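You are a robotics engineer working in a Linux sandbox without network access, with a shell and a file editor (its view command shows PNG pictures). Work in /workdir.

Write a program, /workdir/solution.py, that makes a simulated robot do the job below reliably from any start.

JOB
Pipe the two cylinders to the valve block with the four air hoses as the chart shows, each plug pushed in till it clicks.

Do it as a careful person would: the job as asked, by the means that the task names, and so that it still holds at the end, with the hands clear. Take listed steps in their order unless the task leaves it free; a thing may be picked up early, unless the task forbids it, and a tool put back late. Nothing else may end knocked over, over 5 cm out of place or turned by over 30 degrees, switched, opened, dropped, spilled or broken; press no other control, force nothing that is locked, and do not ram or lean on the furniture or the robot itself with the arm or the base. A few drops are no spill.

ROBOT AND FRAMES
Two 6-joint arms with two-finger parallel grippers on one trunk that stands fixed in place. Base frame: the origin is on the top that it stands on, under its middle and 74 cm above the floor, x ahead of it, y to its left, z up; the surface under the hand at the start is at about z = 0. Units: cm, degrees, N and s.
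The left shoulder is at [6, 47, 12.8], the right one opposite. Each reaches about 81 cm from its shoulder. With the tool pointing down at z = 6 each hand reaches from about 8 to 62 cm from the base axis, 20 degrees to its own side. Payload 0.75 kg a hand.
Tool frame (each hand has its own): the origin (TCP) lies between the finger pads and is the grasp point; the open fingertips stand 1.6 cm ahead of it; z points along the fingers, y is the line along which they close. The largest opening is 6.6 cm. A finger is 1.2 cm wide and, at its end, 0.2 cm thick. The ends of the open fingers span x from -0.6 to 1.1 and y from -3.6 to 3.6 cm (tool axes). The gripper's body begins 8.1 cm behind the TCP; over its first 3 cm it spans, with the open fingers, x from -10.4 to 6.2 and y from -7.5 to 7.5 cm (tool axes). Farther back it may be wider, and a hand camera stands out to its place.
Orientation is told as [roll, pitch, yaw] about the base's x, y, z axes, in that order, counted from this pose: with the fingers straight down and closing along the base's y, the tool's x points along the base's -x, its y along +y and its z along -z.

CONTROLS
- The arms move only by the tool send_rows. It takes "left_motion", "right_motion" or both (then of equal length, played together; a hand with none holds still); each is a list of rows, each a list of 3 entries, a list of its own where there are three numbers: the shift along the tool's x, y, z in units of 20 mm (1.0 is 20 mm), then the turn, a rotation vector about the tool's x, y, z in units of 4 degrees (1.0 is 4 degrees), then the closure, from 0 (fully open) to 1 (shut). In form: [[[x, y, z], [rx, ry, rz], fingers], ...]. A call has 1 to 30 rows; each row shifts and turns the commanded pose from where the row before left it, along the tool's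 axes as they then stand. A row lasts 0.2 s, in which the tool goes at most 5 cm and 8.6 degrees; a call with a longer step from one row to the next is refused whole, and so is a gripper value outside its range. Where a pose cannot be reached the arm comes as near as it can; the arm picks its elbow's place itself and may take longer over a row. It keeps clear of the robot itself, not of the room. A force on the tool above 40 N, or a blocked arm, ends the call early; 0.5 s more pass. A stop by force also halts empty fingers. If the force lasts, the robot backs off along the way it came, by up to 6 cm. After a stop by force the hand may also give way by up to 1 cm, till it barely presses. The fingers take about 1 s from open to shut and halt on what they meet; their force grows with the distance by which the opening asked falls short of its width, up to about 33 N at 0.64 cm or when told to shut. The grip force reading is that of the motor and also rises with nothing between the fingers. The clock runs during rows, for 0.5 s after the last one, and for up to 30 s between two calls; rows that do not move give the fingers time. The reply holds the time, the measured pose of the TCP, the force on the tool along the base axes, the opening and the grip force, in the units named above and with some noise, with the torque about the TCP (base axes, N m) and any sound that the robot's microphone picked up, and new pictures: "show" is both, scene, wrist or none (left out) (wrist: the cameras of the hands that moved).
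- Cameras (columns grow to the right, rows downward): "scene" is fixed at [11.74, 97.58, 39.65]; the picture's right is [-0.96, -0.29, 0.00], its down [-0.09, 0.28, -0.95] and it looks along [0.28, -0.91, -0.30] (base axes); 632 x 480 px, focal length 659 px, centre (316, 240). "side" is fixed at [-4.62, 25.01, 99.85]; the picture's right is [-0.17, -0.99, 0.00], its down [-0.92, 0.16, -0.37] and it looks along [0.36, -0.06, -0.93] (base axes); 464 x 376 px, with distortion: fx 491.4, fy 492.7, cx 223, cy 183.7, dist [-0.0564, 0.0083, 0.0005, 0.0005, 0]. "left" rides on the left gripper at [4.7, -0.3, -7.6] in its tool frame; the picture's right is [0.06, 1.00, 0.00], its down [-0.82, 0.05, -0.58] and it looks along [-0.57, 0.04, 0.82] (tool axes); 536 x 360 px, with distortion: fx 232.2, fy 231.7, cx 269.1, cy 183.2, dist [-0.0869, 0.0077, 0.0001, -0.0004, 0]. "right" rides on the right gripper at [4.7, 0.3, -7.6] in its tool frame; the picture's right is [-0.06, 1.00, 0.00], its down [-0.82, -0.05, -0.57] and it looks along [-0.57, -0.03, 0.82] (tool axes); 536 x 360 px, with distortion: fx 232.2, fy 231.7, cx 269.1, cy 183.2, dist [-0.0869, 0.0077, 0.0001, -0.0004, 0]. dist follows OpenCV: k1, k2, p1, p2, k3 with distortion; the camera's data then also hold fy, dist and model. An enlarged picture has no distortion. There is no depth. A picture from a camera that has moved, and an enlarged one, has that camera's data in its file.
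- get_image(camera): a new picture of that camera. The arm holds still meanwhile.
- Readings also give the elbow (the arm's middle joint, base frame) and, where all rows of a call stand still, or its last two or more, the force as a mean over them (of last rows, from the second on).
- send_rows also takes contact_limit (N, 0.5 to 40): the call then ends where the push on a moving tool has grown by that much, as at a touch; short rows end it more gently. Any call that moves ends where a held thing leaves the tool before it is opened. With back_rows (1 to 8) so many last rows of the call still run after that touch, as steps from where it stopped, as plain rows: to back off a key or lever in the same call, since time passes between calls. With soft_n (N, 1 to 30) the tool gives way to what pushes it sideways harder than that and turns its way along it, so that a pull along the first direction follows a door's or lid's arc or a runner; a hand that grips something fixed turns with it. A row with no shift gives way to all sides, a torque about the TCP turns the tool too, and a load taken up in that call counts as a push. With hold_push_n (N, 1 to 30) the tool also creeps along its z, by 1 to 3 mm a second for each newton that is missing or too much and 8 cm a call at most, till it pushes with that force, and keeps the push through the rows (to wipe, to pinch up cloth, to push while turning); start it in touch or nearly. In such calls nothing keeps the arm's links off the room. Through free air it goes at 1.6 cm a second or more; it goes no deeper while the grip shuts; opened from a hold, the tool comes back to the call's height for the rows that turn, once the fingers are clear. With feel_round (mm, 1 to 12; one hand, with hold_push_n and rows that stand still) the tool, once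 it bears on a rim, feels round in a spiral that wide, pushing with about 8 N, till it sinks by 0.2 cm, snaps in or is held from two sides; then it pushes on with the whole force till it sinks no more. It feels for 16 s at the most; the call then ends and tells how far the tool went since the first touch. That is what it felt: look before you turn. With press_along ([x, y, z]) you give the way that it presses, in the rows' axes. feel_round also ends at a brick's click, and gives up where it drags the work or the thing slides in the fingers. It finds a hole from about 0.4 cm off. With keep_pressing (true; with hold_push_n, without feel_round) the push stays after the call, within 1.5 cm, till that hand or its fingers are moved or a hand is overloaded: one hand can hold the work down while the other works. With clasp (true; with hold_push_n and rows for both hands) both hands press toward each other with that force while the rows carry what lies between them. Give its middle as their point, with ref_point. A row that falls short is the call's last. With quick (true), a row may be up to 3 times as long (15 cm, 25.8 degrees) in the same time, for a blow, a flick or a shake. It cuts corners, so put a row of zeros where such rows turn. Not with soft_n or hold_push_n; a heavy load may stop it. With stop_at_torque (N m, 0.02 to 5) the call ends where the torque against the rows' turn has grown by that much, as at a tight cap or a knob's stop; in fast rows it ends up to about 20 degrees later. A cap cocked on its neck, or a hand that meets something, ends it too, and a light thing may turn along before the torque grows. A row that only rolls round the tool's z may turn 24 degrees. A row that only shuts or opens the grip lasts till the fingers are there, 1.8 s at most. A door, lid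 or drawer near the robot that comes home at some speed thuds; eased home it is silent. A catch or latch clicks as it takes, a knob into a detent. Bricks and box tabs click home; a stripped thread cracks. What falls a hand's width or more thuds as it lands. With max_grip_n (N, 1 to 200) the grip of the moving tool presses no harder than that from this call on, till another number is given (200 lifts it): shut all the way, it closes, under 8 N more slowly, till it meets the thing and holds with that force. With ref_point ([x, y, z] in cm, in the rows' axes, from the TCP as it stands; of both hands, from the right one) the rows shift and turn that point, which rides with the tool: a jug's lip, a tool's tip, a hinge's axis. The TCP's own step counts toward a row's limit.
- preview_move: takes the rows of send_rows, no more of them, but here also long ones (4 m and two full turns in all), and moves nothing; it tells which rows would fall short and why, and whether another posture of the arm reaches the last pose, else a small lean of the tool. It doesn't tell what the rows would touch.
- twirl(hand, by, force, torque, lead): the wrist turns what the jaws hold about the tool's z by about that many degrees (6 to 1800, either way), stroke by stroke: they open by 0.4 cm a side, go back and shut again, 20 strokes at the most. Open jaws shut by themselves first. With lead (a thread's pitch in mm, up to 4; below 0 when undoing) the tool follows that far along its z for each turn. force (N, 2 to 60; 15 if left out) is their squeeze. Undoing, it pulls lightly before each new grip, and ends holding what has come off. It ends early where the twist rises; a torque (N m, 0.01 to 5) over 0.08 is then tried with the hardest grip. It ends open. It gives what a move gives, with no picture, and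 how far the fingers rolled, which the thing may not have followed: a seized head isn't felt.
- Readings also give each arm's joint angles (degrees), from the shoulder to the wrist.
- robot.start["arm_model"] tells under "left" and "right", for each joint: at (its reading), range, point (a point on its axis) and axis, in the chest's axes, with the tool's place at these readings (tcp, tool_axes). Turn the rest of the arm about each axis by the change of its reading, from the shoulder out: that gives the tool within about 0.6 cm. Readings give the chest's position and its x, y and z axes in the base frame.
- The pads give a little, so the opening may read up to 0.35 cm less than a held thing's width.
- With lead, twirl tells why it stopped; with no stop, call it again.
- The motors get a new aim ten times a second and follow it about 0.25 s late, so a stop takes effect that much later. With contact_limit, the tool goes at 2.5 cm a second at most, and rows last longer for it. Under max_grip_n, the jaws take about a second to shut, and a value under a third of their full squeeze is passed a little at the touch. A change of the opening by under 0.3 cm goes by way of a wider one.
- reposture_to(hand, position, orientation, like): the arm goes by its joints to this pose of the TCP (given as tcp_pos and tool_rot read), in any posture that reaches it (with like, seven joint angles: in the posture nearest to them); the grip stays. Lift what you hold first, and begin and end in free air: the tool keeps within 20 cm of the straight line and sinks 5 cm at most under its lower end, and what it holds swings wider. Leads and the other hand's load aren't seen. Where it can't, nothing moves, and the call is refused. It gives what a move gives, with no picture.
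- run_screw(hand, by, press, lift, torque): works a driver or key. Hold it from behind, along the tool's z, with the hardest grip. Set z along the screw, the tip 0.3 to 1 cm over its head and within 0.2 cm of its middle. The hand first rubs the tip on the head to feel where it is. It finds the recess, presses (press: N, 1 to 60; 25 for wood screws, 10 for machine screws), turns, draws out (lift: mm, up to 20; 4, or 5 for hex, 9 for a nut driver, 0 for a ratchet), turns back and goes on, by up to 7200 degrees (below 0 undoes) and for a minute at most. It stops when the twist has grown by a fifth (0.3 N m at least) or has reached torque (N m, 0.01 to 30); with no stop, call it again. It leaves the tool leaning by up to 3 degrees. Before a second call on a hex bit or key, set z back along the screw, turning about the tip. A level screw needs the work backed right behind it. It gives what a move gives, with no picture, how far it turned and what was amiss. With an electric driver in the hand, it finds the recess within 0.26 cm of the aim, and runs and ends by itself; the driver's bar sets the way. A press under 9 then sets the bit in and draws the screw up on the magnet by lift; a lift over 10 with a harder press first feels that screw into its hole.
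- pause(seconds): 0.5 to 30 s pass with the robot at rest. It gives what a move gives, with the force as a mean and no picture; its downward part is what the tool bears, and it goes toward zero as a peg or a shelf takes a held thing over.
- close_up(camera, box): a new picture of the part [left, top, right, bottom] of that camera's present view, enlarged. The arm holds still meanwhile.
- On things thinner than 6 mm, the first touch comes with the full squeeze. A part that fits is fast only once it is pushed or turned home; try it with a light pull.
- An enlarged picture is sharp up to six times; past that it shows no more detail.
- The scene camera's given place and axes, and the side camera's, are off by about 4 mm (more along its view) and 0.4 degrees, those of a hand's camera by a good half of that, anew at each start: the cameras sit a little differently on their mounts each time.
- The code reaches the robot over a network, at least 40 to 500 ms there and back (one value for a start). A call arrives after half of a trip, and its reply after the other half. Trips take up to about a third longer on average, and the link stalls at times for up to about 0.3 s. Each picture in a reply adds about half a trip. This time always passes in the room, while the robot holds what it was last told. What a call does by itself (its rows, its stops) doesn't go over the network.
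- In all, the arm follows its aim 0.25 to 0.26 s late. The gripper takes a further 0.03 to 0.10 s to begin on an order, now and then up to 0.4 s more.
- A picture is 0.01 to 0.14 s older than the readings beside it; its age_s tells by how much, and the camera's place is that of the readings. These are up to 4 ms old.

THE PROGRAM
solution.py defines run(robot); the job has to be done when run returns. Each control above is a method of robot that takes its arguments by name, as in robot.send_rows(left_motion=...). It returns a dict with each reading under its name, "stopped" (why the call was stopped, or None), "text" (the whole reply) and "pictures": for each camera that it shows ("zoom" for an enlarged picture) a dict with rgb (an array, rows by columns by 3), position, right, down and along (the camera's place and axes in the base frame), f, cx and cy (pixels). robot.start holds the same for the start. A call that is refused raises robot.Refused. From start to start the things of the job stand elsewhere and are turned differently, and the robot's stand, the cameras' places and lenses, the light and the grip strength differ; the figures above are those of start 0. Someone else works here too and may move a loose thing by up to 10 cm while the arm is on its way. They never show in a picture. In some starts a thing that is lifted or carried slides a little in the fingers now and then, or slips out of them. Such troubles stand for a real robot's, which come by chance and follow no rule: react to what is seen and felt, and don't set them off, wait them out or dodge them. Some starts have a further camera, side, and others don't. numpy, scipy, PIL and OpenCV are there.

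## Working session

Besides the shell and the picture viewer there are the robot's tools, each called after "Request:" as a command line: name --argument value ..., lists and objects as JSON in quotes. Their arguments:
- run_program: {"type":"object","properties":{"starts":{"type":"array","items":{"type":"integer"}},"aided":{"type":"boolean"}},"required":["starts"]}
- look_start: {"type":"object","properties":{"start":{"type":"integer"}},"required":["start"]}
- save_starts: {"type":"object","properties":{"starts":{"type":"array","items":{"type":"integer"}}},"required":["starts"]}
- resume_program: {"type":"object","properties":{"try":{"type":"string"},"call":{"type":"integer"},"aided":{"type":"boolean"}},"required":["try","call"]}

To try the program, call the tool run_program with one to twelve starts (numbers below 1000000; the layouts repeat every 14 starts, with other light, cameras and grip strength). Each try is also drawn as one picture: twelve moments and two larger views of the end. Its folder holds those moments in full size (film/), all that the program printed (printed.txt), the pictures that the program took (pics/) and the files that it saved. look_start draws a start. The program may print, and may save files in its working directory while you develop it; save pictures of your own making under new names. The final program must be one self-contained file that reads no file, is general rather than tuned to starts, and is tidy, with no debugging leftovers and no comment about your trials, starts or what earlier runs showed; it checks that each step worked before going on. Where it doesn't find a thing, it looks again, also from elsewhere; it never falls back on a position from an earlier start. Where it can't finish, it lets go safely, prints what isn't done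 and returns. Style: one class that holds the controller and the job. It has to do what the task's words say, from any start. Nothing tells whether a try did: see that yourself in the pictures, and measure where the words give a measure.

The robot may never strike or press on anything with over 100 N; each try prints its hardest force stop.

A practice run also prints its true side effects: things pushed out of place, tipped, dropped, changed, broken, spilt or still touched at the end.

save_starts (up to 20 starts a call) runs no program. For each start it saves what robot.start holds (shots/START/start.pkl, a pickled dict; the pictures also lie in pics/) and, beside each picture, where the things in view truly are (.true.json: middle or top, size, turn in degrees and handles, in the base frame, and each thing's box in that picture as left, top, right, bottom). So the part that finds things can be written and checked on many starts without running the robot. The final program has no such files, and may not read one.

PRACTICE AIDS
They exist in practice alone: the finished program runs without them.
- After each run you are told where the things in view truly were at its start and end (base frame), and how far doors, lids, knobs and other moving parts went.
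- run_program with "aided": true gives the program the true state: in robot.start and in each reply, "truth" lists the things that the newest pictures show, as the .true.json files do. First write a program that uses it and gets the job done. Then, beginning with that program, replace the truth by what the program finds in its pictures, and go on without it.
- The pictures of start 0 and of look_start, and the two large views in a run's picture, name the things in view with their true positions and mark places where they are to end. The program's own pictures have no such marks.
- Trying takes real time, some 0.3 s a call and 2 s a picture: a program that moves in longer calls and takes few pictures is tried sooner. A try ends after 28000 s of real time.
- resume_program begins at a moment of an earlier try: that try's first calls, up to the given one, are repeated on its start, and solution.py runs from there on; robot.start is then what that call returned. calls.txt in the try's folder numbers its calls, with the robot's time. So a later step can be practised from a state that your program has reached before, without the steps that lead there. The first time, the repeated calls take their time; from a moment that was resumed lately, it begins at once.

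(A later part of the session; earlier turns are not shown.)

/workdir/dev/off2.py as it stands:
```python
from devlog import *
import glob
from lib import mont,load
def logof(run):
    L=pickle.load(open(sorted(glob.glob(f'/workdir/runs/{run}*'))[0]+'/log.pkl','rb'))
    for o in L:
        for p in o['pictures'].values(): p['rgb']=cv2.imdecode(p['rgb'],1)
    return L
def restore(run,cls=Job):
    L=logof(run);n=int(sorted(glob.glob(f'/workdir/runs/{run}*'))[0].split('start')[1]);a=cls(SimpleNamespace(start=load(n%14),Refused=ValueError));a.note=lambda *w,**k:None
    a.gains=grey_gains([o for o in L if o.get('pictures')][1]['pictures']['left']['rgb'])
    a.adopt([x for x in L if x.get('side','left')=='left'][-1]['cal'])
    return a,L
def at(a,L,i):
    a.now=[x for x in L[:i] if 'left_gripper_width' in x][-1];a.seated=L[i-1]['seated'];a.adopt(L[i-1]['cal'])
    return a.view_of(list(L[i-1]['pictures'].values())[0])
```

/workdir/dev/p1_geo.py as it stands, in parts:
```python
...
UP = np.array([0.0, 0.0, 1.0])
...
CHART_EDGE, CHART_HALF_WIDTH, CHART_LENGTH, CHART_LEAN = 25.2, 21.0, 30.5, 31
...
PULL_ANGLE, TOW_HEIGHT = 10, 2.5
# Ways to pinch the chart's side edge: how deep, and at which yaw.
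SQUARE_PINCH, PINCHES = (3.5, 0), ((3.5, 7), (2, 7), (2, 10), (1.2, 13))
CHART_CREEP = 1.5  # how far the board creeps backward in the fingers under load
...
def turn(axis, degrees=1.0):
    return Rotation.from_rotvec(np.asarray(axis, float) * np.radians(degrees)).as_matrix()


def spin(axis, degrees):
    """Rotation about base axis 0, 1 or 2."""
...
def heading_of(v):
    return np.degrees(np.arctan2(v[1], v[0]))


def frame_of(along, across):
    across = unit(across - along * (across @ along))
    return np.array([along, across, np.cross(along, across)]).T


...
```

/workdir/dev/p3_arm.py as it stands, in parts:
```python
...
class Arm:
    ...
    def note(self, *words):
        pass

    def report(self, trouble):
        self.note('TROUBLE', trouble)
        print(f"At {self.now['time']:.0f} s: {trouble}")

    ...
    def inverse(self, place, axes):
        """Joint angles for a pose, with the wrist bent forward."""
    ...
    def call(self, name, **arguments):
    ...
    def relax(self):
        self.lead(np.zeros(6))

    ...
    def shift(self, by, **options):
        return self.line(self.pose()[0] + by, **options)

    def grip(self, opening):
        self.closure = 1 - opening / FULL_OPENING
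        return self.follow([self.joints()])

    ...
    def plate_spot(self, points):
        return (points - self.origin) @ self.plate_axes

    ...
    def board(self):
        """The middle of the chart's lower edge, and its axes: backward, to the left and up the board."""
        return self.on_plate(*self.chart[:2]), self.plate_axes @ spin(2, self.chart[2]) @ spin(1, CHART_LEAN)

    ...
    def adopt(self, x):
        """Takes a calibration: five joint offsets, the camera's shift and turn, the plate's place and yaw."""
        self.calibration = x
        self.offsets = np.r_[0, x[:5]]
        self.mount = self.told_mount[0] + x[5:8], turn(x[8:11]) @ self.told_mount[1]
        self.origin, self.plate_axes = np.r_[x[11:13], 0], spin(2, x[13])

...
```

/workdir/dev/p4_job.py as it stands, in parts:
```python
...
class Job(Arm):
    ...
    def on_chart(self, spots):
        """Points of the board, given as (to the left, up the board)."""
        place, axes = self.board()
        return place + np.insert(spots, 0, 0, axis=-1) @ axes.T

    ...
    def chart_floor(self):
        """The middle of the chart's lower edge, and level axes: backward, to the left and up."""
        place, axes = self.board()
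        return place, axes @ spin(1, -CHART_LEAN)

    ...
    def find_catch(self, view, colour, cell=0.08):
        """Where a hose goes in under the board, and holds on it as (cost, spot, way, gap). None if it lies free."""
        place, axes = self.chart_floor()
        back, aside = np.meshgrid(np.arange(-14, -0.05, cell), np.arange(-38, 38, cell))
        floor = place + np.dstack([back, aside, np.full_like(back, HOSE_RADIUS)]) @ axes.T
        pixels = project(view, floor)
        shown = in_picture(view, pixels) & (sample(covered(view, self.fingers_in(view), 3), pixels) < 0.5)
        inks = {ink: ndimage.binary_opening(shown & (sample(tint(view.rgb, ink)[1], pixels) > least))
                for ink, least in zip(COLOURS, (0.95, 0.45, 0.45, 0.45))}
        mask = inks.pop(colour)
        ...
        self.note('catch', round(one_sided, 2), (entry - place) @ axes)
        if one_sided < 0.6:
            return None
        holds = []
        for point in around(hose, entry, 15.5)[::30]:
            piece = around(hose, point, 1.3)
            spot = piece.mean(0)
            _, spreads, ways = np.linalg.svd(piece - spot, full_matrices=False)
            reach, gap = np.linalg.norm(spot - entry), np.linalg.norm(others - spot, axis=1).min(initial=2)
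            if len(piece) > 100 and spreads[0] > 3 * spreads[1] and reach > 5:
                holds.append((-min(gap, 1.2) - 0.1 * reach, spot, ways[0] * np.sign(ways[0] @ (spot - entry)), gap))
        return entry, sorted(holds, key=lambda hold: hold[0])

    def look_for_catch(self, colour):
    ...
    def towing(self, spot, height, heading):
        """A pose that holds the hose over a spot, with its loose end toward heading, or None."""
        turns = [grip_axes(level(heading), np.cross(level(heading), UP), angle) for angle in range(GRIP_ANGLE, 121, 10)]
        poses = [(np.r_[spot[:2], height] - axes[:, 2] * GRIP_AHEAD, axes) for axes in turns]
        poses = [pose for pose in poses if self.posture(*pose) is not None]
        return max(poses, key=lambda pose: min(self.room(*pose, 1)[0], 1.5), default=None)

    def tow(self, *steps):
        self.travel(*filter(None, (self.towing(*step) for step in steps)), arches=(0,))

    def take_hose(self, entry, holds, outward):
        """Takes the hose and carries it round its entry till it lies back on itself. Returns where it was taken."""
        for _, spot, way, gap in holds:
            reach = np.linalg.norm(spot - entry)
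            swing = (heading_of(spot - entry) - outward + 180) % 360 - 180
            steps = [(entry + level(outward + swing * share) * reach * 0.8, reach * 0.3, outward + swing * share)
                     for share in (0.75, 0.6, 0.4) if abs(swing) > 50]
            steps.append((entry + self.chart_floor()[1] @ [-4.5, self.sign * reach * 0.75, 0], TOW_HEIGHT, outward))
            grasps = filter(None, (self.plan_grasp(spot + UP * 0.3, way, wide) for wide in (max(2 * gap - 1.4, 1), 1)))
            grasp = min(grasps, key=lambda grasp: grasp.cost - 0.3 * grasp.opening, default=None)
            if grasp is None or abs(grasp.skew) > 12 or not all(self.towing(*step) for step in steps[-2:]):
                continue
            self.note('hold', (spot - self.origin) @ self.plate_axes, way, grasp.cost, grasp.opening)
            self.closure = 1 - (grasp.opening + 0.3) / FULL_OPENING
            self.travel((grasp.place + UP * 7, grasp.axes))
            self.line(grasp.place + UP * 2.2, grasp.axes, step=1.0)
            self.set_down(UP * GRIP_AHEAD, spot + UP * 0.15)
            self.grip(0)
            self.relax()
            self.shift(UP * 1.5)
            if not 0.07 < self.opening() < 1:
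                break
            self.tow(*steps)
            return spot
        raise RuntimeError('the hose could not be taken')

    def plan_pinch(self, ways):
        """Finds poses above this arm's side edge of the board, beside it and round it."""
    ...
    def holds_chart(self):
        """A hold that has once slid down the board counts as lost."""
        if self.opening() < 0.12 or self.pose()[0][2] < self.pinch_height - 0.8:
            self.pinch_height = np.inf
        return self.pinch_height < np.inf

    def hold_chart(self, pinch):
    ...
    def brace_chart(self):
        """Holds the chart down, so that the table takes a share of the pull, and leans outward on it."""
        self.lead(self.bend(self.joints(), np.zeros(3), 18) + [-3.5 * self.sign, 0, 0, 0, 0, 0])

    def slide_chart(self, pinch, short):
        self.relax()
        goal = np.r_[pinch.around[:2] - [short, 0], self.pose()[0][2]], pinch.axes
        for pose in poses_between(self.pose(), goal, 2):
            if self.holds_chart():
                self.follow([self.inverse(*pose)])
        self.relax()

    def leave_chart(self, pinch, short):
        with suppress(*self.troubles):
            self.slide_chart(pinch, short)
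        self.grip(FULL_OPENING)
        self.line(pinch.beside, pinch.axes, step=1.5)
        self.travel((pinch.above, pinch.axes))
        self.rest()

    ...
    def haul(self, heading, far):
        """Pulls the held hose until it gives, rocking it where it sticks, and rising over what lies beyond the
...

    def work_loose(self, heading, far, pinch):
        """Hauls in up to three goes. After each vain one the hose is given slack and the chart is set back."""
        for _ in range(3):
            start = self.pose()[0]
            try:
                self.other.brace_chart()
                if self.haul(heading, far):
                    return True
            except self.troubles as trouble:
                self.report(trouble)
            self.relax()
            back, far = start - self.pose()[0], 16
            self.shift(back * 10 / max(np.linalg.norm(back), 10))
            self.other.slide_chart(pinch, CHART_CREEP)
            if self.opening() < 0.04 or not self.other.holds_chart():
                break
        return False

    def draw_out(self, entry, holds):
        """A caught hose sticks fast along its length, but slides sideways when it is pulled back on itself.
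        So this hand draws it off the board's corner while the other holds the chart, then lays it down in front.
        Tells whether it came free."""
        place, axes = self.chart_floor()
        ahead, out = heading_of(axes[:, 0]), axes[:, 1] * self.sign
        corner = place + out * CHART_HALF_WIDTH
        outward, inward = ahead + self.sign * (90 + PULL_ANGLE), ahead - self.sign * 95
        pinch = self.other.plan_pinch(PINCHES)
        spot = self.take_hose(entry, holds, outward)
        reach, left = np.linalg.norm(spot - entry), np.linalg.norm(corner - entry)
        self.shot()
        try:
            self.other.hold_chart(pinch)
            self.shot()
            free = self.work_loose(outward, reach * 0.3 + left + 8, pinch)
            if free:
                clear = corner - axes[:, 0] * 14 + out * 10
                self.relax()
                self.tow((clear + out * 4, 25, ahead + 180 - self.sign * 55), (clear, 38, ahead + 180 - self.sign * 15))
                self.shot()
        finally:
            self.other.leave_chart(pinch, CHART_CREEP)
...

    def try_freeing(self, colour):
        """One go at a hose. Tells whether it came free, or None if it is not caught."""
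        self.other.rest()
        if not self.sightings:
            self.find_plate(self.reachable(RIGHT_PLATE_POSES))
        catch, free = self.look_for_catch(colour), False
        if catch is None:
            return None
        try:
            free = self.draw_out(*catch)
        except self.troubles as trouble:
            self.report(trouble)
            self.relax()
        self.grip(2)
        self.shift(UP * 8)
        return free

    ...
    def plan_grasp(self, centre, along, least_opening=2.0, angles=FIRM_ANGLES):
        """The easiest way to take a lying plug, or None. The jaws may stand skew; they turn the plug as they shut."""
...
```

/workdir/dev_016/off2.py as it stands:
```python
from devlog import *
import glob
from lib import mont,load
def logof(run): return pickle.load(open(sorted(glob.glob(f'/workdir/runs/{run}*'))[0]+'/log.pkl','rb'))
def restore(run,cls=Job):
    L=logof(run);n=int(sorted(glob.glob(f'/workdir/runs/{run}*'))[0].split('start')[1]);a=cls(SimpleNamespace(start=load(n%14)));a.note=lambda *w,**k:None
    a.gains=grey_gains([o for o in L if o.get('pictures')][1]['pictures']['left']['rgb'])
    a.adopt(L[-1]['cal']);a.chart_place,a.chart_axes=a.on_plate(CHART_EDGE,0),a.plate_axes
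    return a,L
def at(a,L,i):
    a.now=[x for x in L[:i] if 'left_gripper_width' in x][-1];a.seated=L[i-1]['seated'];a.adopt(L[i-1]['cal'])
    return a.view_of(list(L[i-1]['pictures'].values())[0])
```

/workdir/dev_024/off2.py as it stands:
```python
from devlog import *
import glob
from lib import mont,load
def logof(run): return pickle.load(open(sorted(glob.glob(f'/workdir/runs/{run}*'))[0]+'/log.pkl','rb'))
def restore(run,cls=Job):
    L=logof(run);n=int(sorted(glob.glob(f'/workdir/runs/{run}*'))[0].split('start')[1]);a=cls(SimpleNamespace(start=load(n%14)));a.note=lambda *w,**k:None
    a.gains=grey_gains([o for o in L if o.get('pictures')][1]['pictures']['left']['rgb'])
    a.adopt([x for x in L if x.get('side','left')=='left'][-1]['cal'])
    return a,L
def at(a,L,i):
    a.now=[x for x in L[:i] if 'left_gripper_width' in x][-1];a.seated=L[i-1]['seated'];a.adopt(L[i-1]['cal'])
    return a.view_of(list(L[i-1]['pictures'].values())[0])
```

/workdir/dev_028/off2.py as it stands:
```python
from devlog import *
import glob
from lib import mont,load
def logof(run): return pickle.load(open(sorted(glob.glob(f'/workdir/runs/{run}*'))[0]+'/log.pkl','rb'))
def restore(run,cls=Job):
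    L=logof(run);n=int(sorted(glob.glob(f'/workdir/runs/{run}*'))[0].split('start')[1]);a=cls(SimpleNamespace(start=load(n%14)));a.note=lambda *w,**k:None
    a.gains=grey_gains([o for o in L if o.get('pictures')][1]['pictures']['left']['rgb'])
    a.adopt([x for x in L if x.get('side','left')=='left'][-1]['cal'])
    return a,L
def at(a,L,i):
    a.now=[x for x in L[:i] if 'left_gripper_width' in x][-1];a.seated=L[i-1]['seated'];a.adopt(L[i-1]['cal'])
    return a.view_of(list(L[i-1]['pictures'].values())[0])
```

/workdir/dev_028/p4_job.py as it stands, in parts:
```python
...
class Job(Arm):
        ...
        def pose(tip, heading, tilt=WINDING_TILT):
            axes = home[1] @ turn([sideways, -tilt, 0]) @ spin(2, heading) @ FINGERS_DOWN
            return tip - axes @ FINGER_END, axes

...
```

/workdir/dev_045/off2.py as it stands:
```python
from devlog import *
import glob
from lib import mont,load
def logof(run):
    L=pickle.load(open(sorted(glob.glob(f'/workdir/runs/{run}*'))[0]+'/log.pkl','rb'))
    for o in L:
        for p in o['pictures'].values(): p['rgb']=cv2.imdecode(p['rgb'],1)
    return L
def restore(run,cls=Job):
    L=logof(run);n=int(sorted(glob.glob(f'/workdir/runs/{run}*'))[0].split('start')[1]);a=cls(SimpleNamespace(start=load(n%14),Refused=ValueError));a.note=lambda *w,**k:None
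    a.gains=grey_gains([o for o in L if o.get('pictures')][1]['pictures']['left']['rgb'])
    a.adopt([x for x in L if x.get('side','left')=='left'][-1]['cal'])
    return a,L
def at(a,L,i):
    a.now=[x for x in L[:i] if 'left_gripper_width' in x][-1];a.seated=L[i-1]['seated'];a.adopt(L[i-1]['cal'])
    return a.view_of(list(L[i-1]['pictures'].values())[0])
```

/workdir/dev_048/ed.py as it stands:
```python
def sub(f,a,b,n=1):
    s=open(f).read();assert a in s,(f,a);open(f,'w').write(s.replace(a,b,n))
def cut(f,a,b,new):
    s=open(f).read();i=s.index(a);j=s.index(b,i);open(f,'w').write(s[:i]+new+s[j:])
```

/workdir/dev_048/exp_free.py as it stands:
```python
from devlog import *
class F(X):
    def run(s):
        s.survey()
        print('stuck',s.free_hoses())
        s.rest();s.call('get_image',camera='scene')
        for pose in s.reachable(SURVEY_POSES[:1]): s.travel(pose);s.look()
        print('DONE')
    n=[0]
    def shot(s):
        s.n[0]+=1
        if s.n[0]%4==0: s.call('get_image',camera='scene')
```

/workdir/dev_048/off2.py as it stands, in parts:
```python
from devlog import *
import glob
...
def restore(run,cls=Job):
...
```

View /workdir/v/a.png

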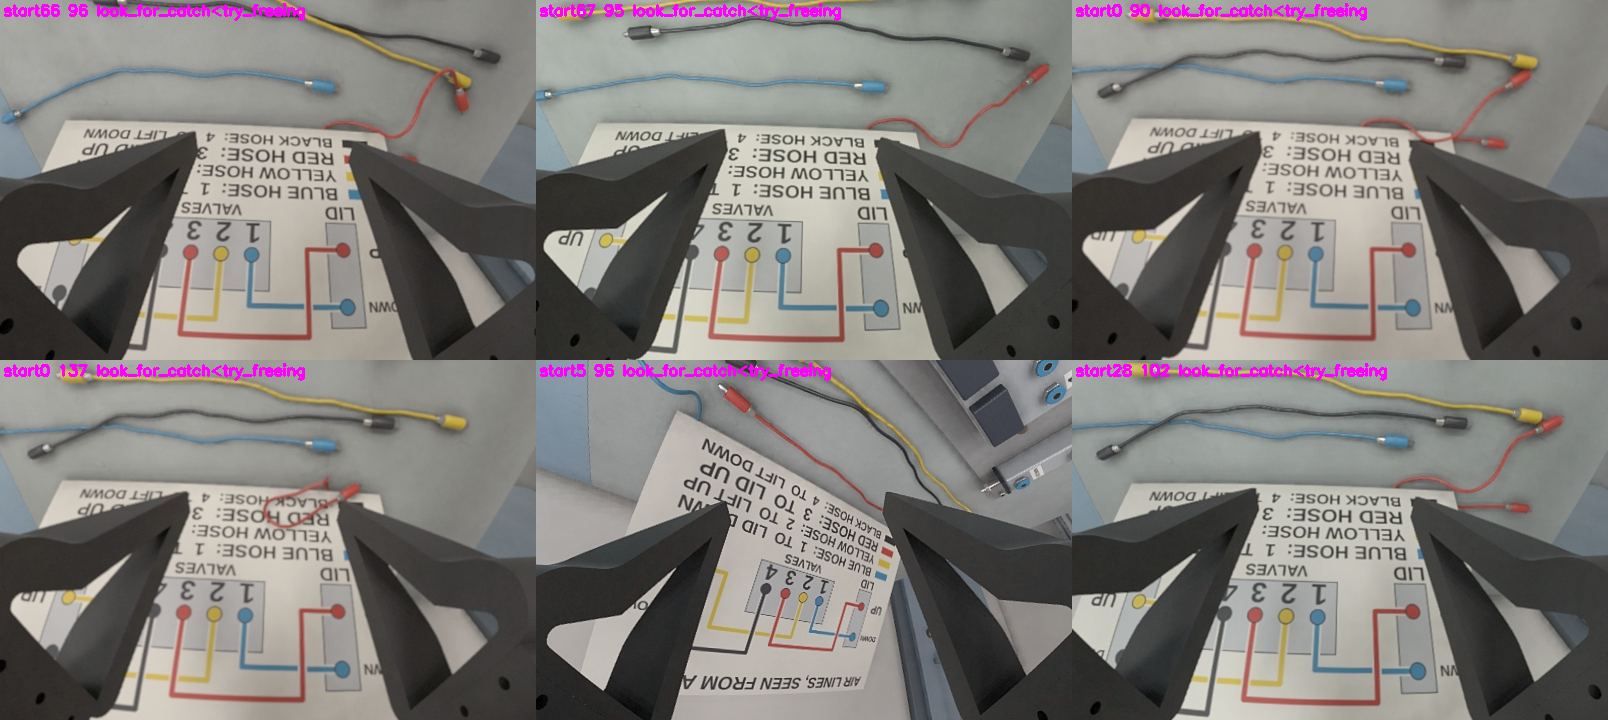

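```bash
cd /workdir/dev; python - <<'E'
from off2 import *
for run in ('049_start66','049_start108','049_start38'):
    a,L=restore(run);o=a.other;o.adopt(np.r_[np.zeros(11),a.calibration[11:]]);o.chart=L[30]['chart']
    print(run,o.chart)
    backward,_,upward=o.board()[1].T
    for depth,yaw,h,pitch in [(2,10,10.5,0),(2.5,10,10.5,0),(3,10,10.5,0),(3.5,10,10.5,0),(3.5,13,10.5,0),(3.5,10,9,0),(3.5,10,12,0),(3.5,10,10.5,10),(3.5,10,10.5,-10),(3.5,10,7,10),(3.5,10,7,-10),(3.5,10,14,10),(3.5,10,14,-10)]:
        axes=spin(2,o.sign*yaw)@turn(backward,pitch)@frame_of(-upward,backward*o.sign)
        around=o.on_chart(np.array([o.sign*(21-depth),h]))
        body=o.plate_spot(around+o.body@axes.T)
        print(depth,yaw,h,pitch,o.inverse(around,axes).round(1),body[:,2].min().round(1),o.plate_axes.T@axes[:,2])
E
for r in 048_start66 048_start38 048_start14; do grep "PIC shot" ../runs/$r/trace.txt | sed 's/.*\[(\[/[/' | tr '\n' ' '; echo; done
```

```text
049_start66 [25.  -0.4  0.3]
2 10 10.5 0 [ -24.3   64.6   47.5 -103.8   59.7   84.9] 3.1 [0.17 0.99 0.  ]
2.5 10 10.5 0 [ -24.8   65.2   46.3 -103.6   59.1   84.3] 3.1 [0.17 0.99 0.  ]
3 10 10.5 0 [ -25.2   65.8   45.  -103.5   58.5   83.6] 3.1 [0.17 0.99 0.  ]
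3.5 10 10.5 0 [ -25.7   66.4   43.7 -103.3   58.    83. ] 3.1 [0.17 0.99 0.  ]
3.5 13 10.5 0 [ -26.3   63.9   49.  -106.9   55.4   87.2] 3.1 [0.22 0.98 0.  ]
3.5 10 9 0 [ -26.    65.9   47.5 -105.4   58.5   86.8] 1.8 [0.17 0.99 0.  ]
3.5 10 12 0 [ -25.4   67.4   39.1 -100.9   57.5   78.7] 4.4 [0.17 0.99 0.  ]
3.5 10 10.5 10 [ -27.    66.4   49.9 -119.3   59.1   96.4] 1.5 [0.25 0.96 0.15]
3.5 10 10.5 -10 [-25.   69.9  30.8 -86.1  60.6  66.1] 4.3 [ 0.08  0.99 -0.15]
3.5 10 7 10 [ -27.8   66.6   56.1 -123.    61.8  103.1] -1.5 [0.25 0.96 0.15]
3.5 10 7 -10 [-25.7  66.5  43.7 -91.8  59.7  77. ] 1.3 [ 0.08  0.99 -0.15]
3.5 10 14 10 [ -26.2   67.6   41.3 -114.6   56.3   88.2] 4.5 [0.25 0.96 0.15]
3.5 10 14 -10 [-24.3  76.4  11.9 -79.5  62.8  52.2] 7.3 [ 0.08  0.99 -0.15]
049_start108 [25.05 -0.3   0.3 ]
2 10 10.5 0 [ -24.5   65.2   46.3 -103.4   59.5   84.1] 3.1 [0.17 0.99 0.  ]
2.5 10 10.5 0 [ -24.9   65.8   45.  -103.3   58.9   83.5] 3.1 [0.17 0.99 0.  ]
3 10 10.5 0 [ -25.4   66.5   43.7 -103.1   58.3   82.8] 3.1 [0.17 0.99 0.  ]
3.5 10 10.5 0 [ -25.8   67.1   42.3 -102.8   57.7   82.1] 3.1 [0.17 0.99 0.  ]
3.5 13 10.5 0 [ -26.5   64.5   47.7 -106.5   55.2   86.4] 3.1 [0.22 0.98 0.  ]
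3.5 10 9 0 [ -26.2   66.5   46.3 -105.    58.3   86. ] 1.8 [0.17 0.99 0.  ]
3.5 10 12 0 [ -25.5   68.3   37.4 -100.4   57.3   77.7] 4.4 [0.17 0.99 0.  ]
3.5 10 10.5 10 [ -27.1   67.    48.7 -119.1   58.7   95.8] 1.5 [0.25 0.96 0.15]
3.5 10 10.5 -10 [-25.1  71.1  28.4 -85.4  60.6  64.7] 4.3 [ 0.08  0.99 -0.15]
3.5 10 7 10 [ -27.9   67.1   55.1 -122.8   61.4  102.6] -1.5 [0.25 0.96 0.15]
3.5 10 7 -10 [-25.8  67.2  42.2 -91.3  59.7  76.1] 1.3 [ 0.08  0.99 -0.15]
3.5 10 14 10 [ -26.3   68.3   39.8 -114.2   56.    87.3] 4.5 [0.25 0.96 0.15]
3.5 10 14 -10 [-24.4  76.4  11.9 -79.5  62.8  52.2] 7.3 [ 0.08  0.99 -0.15]
049_start38 [24.9  0.   0.2]
2 10 10.5 0 [ -24.9   64.5   47.8 -104.2   59.1   85.2] 3.1 [ 0.17  0.99 -0.  ]
2.5 10 10.5 0 [ -25.3   65.1   46.5 -104.    58.5   84.6] 3.1 [ 0.17  0.99 -0.  ]
3 10 10.5 0 [ -25.8   65.7   45.2 -103.9   58.    83.9] 3.1 [ 0.17  0.99 -0.  ]
3.5 10 10.5 0 [ -26.2   66.4   43.8 -103.6   57.4   83.2] 3.1 [ 0.17  0.99 -0.  ]
3.5 13 10.5 0 [ -26.8   63.8   49.1 -107.3   54.8   87.4] 3.1 [ 0.22  0.98 -0.  ]
3.5 10 9 0 [ -26.5   65.8   47.7 -105.8   57.9   87. ] 1.8 [ 0.17  0.99 -0.  ]
3.5 10 12 0 [ -25.9   67.3   39.3 -101.2   56.9   79. ] 4.4 [ 0.17  0.99 -0.  ]
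3.5 10 10.5 10 [ -27.5   66.4   50.  -119.8   58.6   96.8] 1.5 [0.26 0.96 0.15]
3.5 10 10.5 -10 [-25.5  69.7  31.2 -86.3  59.9  66.3] 4.3 [ 0.08  0.99 -0.15]
3.5 10 7 10 [ -28.3   66.6   56.1 -123.6   61.3  103.5] -1.5 [0.26 0.96 0.15]
3.5 10 7 -10 [-26.2  66.4  43.8 -92.   59.1  77.1] 1.3 [ 0.08  0.99 -0.15]
3.5 10 14 10 [ -26.7   67.5   41.4 -115.1   55.8   88.6] 4.5 [0.26 0.96 0.15]
3.5 10 14 -10 [-24.8  76.4  11.9 -79.4  62.2  52.1] 7.3 [ 0.08  0.99 -0.15]
[65.3, 15.4, 13.3], -90.0)]  [64.6, 15.9, 13.3], -89.0)]  [63.7, 16.7, 13.3], -88.0)]  [62.6, 17.8, 13.3], -87.0)]  [61.9, 18.2, 13.3], -87.0)]  [61.5, 18.5, 13.3], -86.0)]  [61.4, 18.6, 13.3], -86.0)]  [61.2, 18.8, 13.4], -86.0)]  [61.2, 18.8, 13.3], -86.0)]  [64.9, 15.6, 13.3], -89.0)]  
[65.0, 15.2, 13.3], -89.0)]  [64.0, 15.9, 13.3], -88.0)]  [62.9, 17.0, 13.3], -87.0)]  [61.9, 17.9, 13.3], -86.0)]  [61.9, 17.9, 13.3], -86.0)]  [61.2, 18.2, 13.3], -85.0)]  [61.3, 18.3, 13.3], -85.0)]  [65.0, 15.3, 13.3], -89.0)]  
[58.4, 15.0, 13.3], -89.0)]  [57.2, 16.0, 13.3], -87.0)]  [56.3, 16.7, 13.3], -87.0)]  [56.0, 17.0, 13.3], -86.0)]  [56.0, 17.0, 13.3], -86.0)]  [55.9, 17.1, 13.3], -86.0)]  [55.9, 17.1, 13.3], -86.0)]  [55.4, 17.5, 13.3], -86.0)]  [55.3, 17.6, 13.3], -85.0)]  [55.2, 17.6, 13.3], -85.0)]  [57.5, 15.8, 13.3], -87.0)]  [58.5, 15.0, 13.3], -88.0)]  
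```

```bash
cd /workdir/dev; cat > /tmp/e62.py <<'E'
from ed import *
f='p4_job.py'
sub('p1_geo.py',"((3.5, 7), (2, 7), (2, 10), (1.2, 13))","((3.5, 7), (3.5, 10), (2.8, 10), (3.5, 13), (2, 13), (2, 16))")
cut(f,"    def work_loose(self","    def try_freeing(self",'''    def work_loose(self, heading, far, pinch):
        """Hauls in up to three goes. Between them the hose is given slack and the chart is set back."""
        start = self.pose()[0]
        for go in range(3):
            try:
                if go:
                    back, far = start - self.pose()[0], 16
                    self.shift(back * 10 / max(np.linalg.norm(back), 10))
                    self.other.slide_chart(pinch, CHART_CREEP)
                self.other.brace_chart()
                if self.haul(heading, far):
                    return True
            except self.troubles as trouble:
                self.report(trouble)
            self.relax()
            if self.opening() < 0.04 or not self.other.holds_chart():
                break
        return False

    def draw_out(self, entry, holds):
        """A caught hose sticks fast along its length, but slides sideways when it is pulled back on itself.
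        So this hand draws it off the board's corner while the other holds the chart, then lays it down in front.
        Tells whether it came free."""
        place, axes = self.chart_floor()
        ahead, out = heading_of(axes[:, 0]), axes[:, 1] * self.sign
        corner = place + out * CHART_HALF_WIDTH
        outward, inward = ahead + self.sign * (90 + PULL_ANGLE), ahead - self.sign * 95
        pinch = self.other.plan_pinch(PINCHES)
        spot = self.take_hose(entry, holds, outward)
        reach, left = np.linalg.norm(spot - entry), np.linalg.norm(corner - entry)
        self.shot()
        try:
            self.other.hold_chart(pinch)
            self.shot()
            if not self.work_loose(outward, reach * 0.3 + left + 8, pinch):
                self.grip(2)
                return False
            clear = corner - axes[:, 0] * 14 + out * 10
            self.relax()
            self.tow((clear + out * 4, 25, ahead + 180 - self.sign * 55), (clear, 38, ahead + 180 - self.sign * 15))
            self.shot()
        finally:
            self.other.leave_chart(pinch, CHART_CREEP)
        lane = corner - axes[:, 0] * 8
        ways = ([(lane + out * 5, 35, inward - self.sign * 100)],
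                [(lane - out * 6, 22, inward - self.sign * twist) for twist in (35, 100)],
                [(lane + axes[:, 0] * 2 - out * far, 1.2, inward) for far in range(32, 0, -6)])
        self.tow(*(step for steps in ways for step in [step for step in steps if self.towing(*step)][:1]))
        return True

''')
sub(f,"""            reach, gap = np.linalg.norm(spot - entry), np.linalg.norm(others - spot, axis=1).min(initial=2)
            if len(piece) > 100 and spreads[0] > 3 * spreads[1] and reach > 5:
                holds.append((-min(gap, 1.2) - 0.1 * reach, spot, ways[0] * np.sign(ways[0] @ (spot - entry)), gap))""",
"""            reach, gap = np.linalg.norm(spot - entry), np.linalg.norm(others - spot, axis=1).min(initial=2)
            if len(piece) > 100 and spreads[0] > 3 * spreads[1] and reach > 5:
                way = ways[0] * np.sign(ways[0] @ (spot - entry))
                opening = max(2 * min(gap, (place - spot) @ axes[:, 0] - 1) - 1.4, 1)
                holds.append((-min(gap, 1.2) - 0.1 * reach, spot, way, opening))""")
sub(f,'''and holds on it as (cost, spot, way, gap). None if it lies free."""''','''and holds on it as (cost, spot, way, opening), or None."""''')
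sub(f,"for _, spot, way, gap in holds:","for _, spot, way, opening in holds:")
sub(f,"""            grasps = filter(None, (self.plan_grasp(spot + UP * 0.3, way, wide) for wide in (max(2 * gap - 1.4, 1), 1)))
            grasp = min(grasps, key=lambda grasp: grasp.cost - 0.3 * grasp.opening, default=None)
""","""            grasp = self.plan_grasp(spot + UP * 0.3, way, opening)
""")
E
PYTHONPATH=. python /tmp/e62.py
cat > exp_slip.py <<'E'
from exp_free import *
class S(F):
    """injects a loss of hold"""
    k=[0]
    def go(s):
        s.k[0]=0; S.no=int(os.getcwd().split('start')[-1]); F.go(s)
    def shot(s):
        s.k[0]+=1
        mode=(S.no//14)%2
        when={5:6}.get(S.no%14,[12,22,17][(S.no//28)%3])
        if s.k[0]==when and mode==0:
            a=s.other
            s.note('INJECT',a.side)
            a.grip(2.5 if S.no in (10,66,60,5,94) else 1.2); a.grip(0)
            s.call('get_image',camera='scene')
        elif s.k[0]%6==0: s.call('get_image',camera='scene')
E
python -c "import exp_slip"
```

```text
(no output)
```

```bash
cd /workdir; cat solution.py; ls; ls dev; wc -l dev/p*.py
```

```text
import sys; sys.path.insert(0,'/workdir/dev')
from exp_slip import *
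def run(robot): S(robot).go()
dev
dev_016
dev_024
dev_028
dev_033
dev_035
dev_036
dev_038
dev_040
dev_042
dev_043
dev_045
dev_048
pics
runs
shots
solution.py
solution_043.py
start0
v
__pycache__
a.py
aid2.py
aided.py
arm.py
ba0.py
ba1.py
ba2.py
blk2.py
blk3.py
blk4.py
blk5.py
blk6.py
blk7.py
blk_collect.py
blk_test.py
build.py
built.py
cal.pkl
calrun.py
chartfin.py
cmderr.py
ctl.py
design.py
design_r.py
devlog.py
dry.py
drytest.py
ed.py
ev.py
exp1.py
exp_free.py
exp_peel.py
exp_push.py
exp_slip.py
exp_swing.py
fake.py
fin.py
fits.py
fric.py
hauls.py
head.txt
held_collect.py
held_test.py
hl.py
holds.py
lay.py
lib.py
model_ba.py
mont.py
multi.py
off.py
off2.py
p1_geo.py
p2_see.py
p3_arm.py
p4_job.py
plan.py
probe.py
ring0.py
servo0.py
servo1.py
show.py
stiff.py
strip.py
stub.py
t_catch.py
t_chart.py
t_find.py
t_find2.py
t_held.py
t_lying.py
t_lying2.py
t_model.py
t_ring2.py
t_stand.py
t_tip.py
t_trace.py
t_trace2.py
tag.py
tails.py
tl.py
vw.py
zh.py
  168 dev/p1_geo.py
  343 dev/p2_see.py
  367 dev/p3_arm.py
  946 dev/p4_job.py
   79 dev/plan.py
    5 dev/probe.py
 1908 total
```

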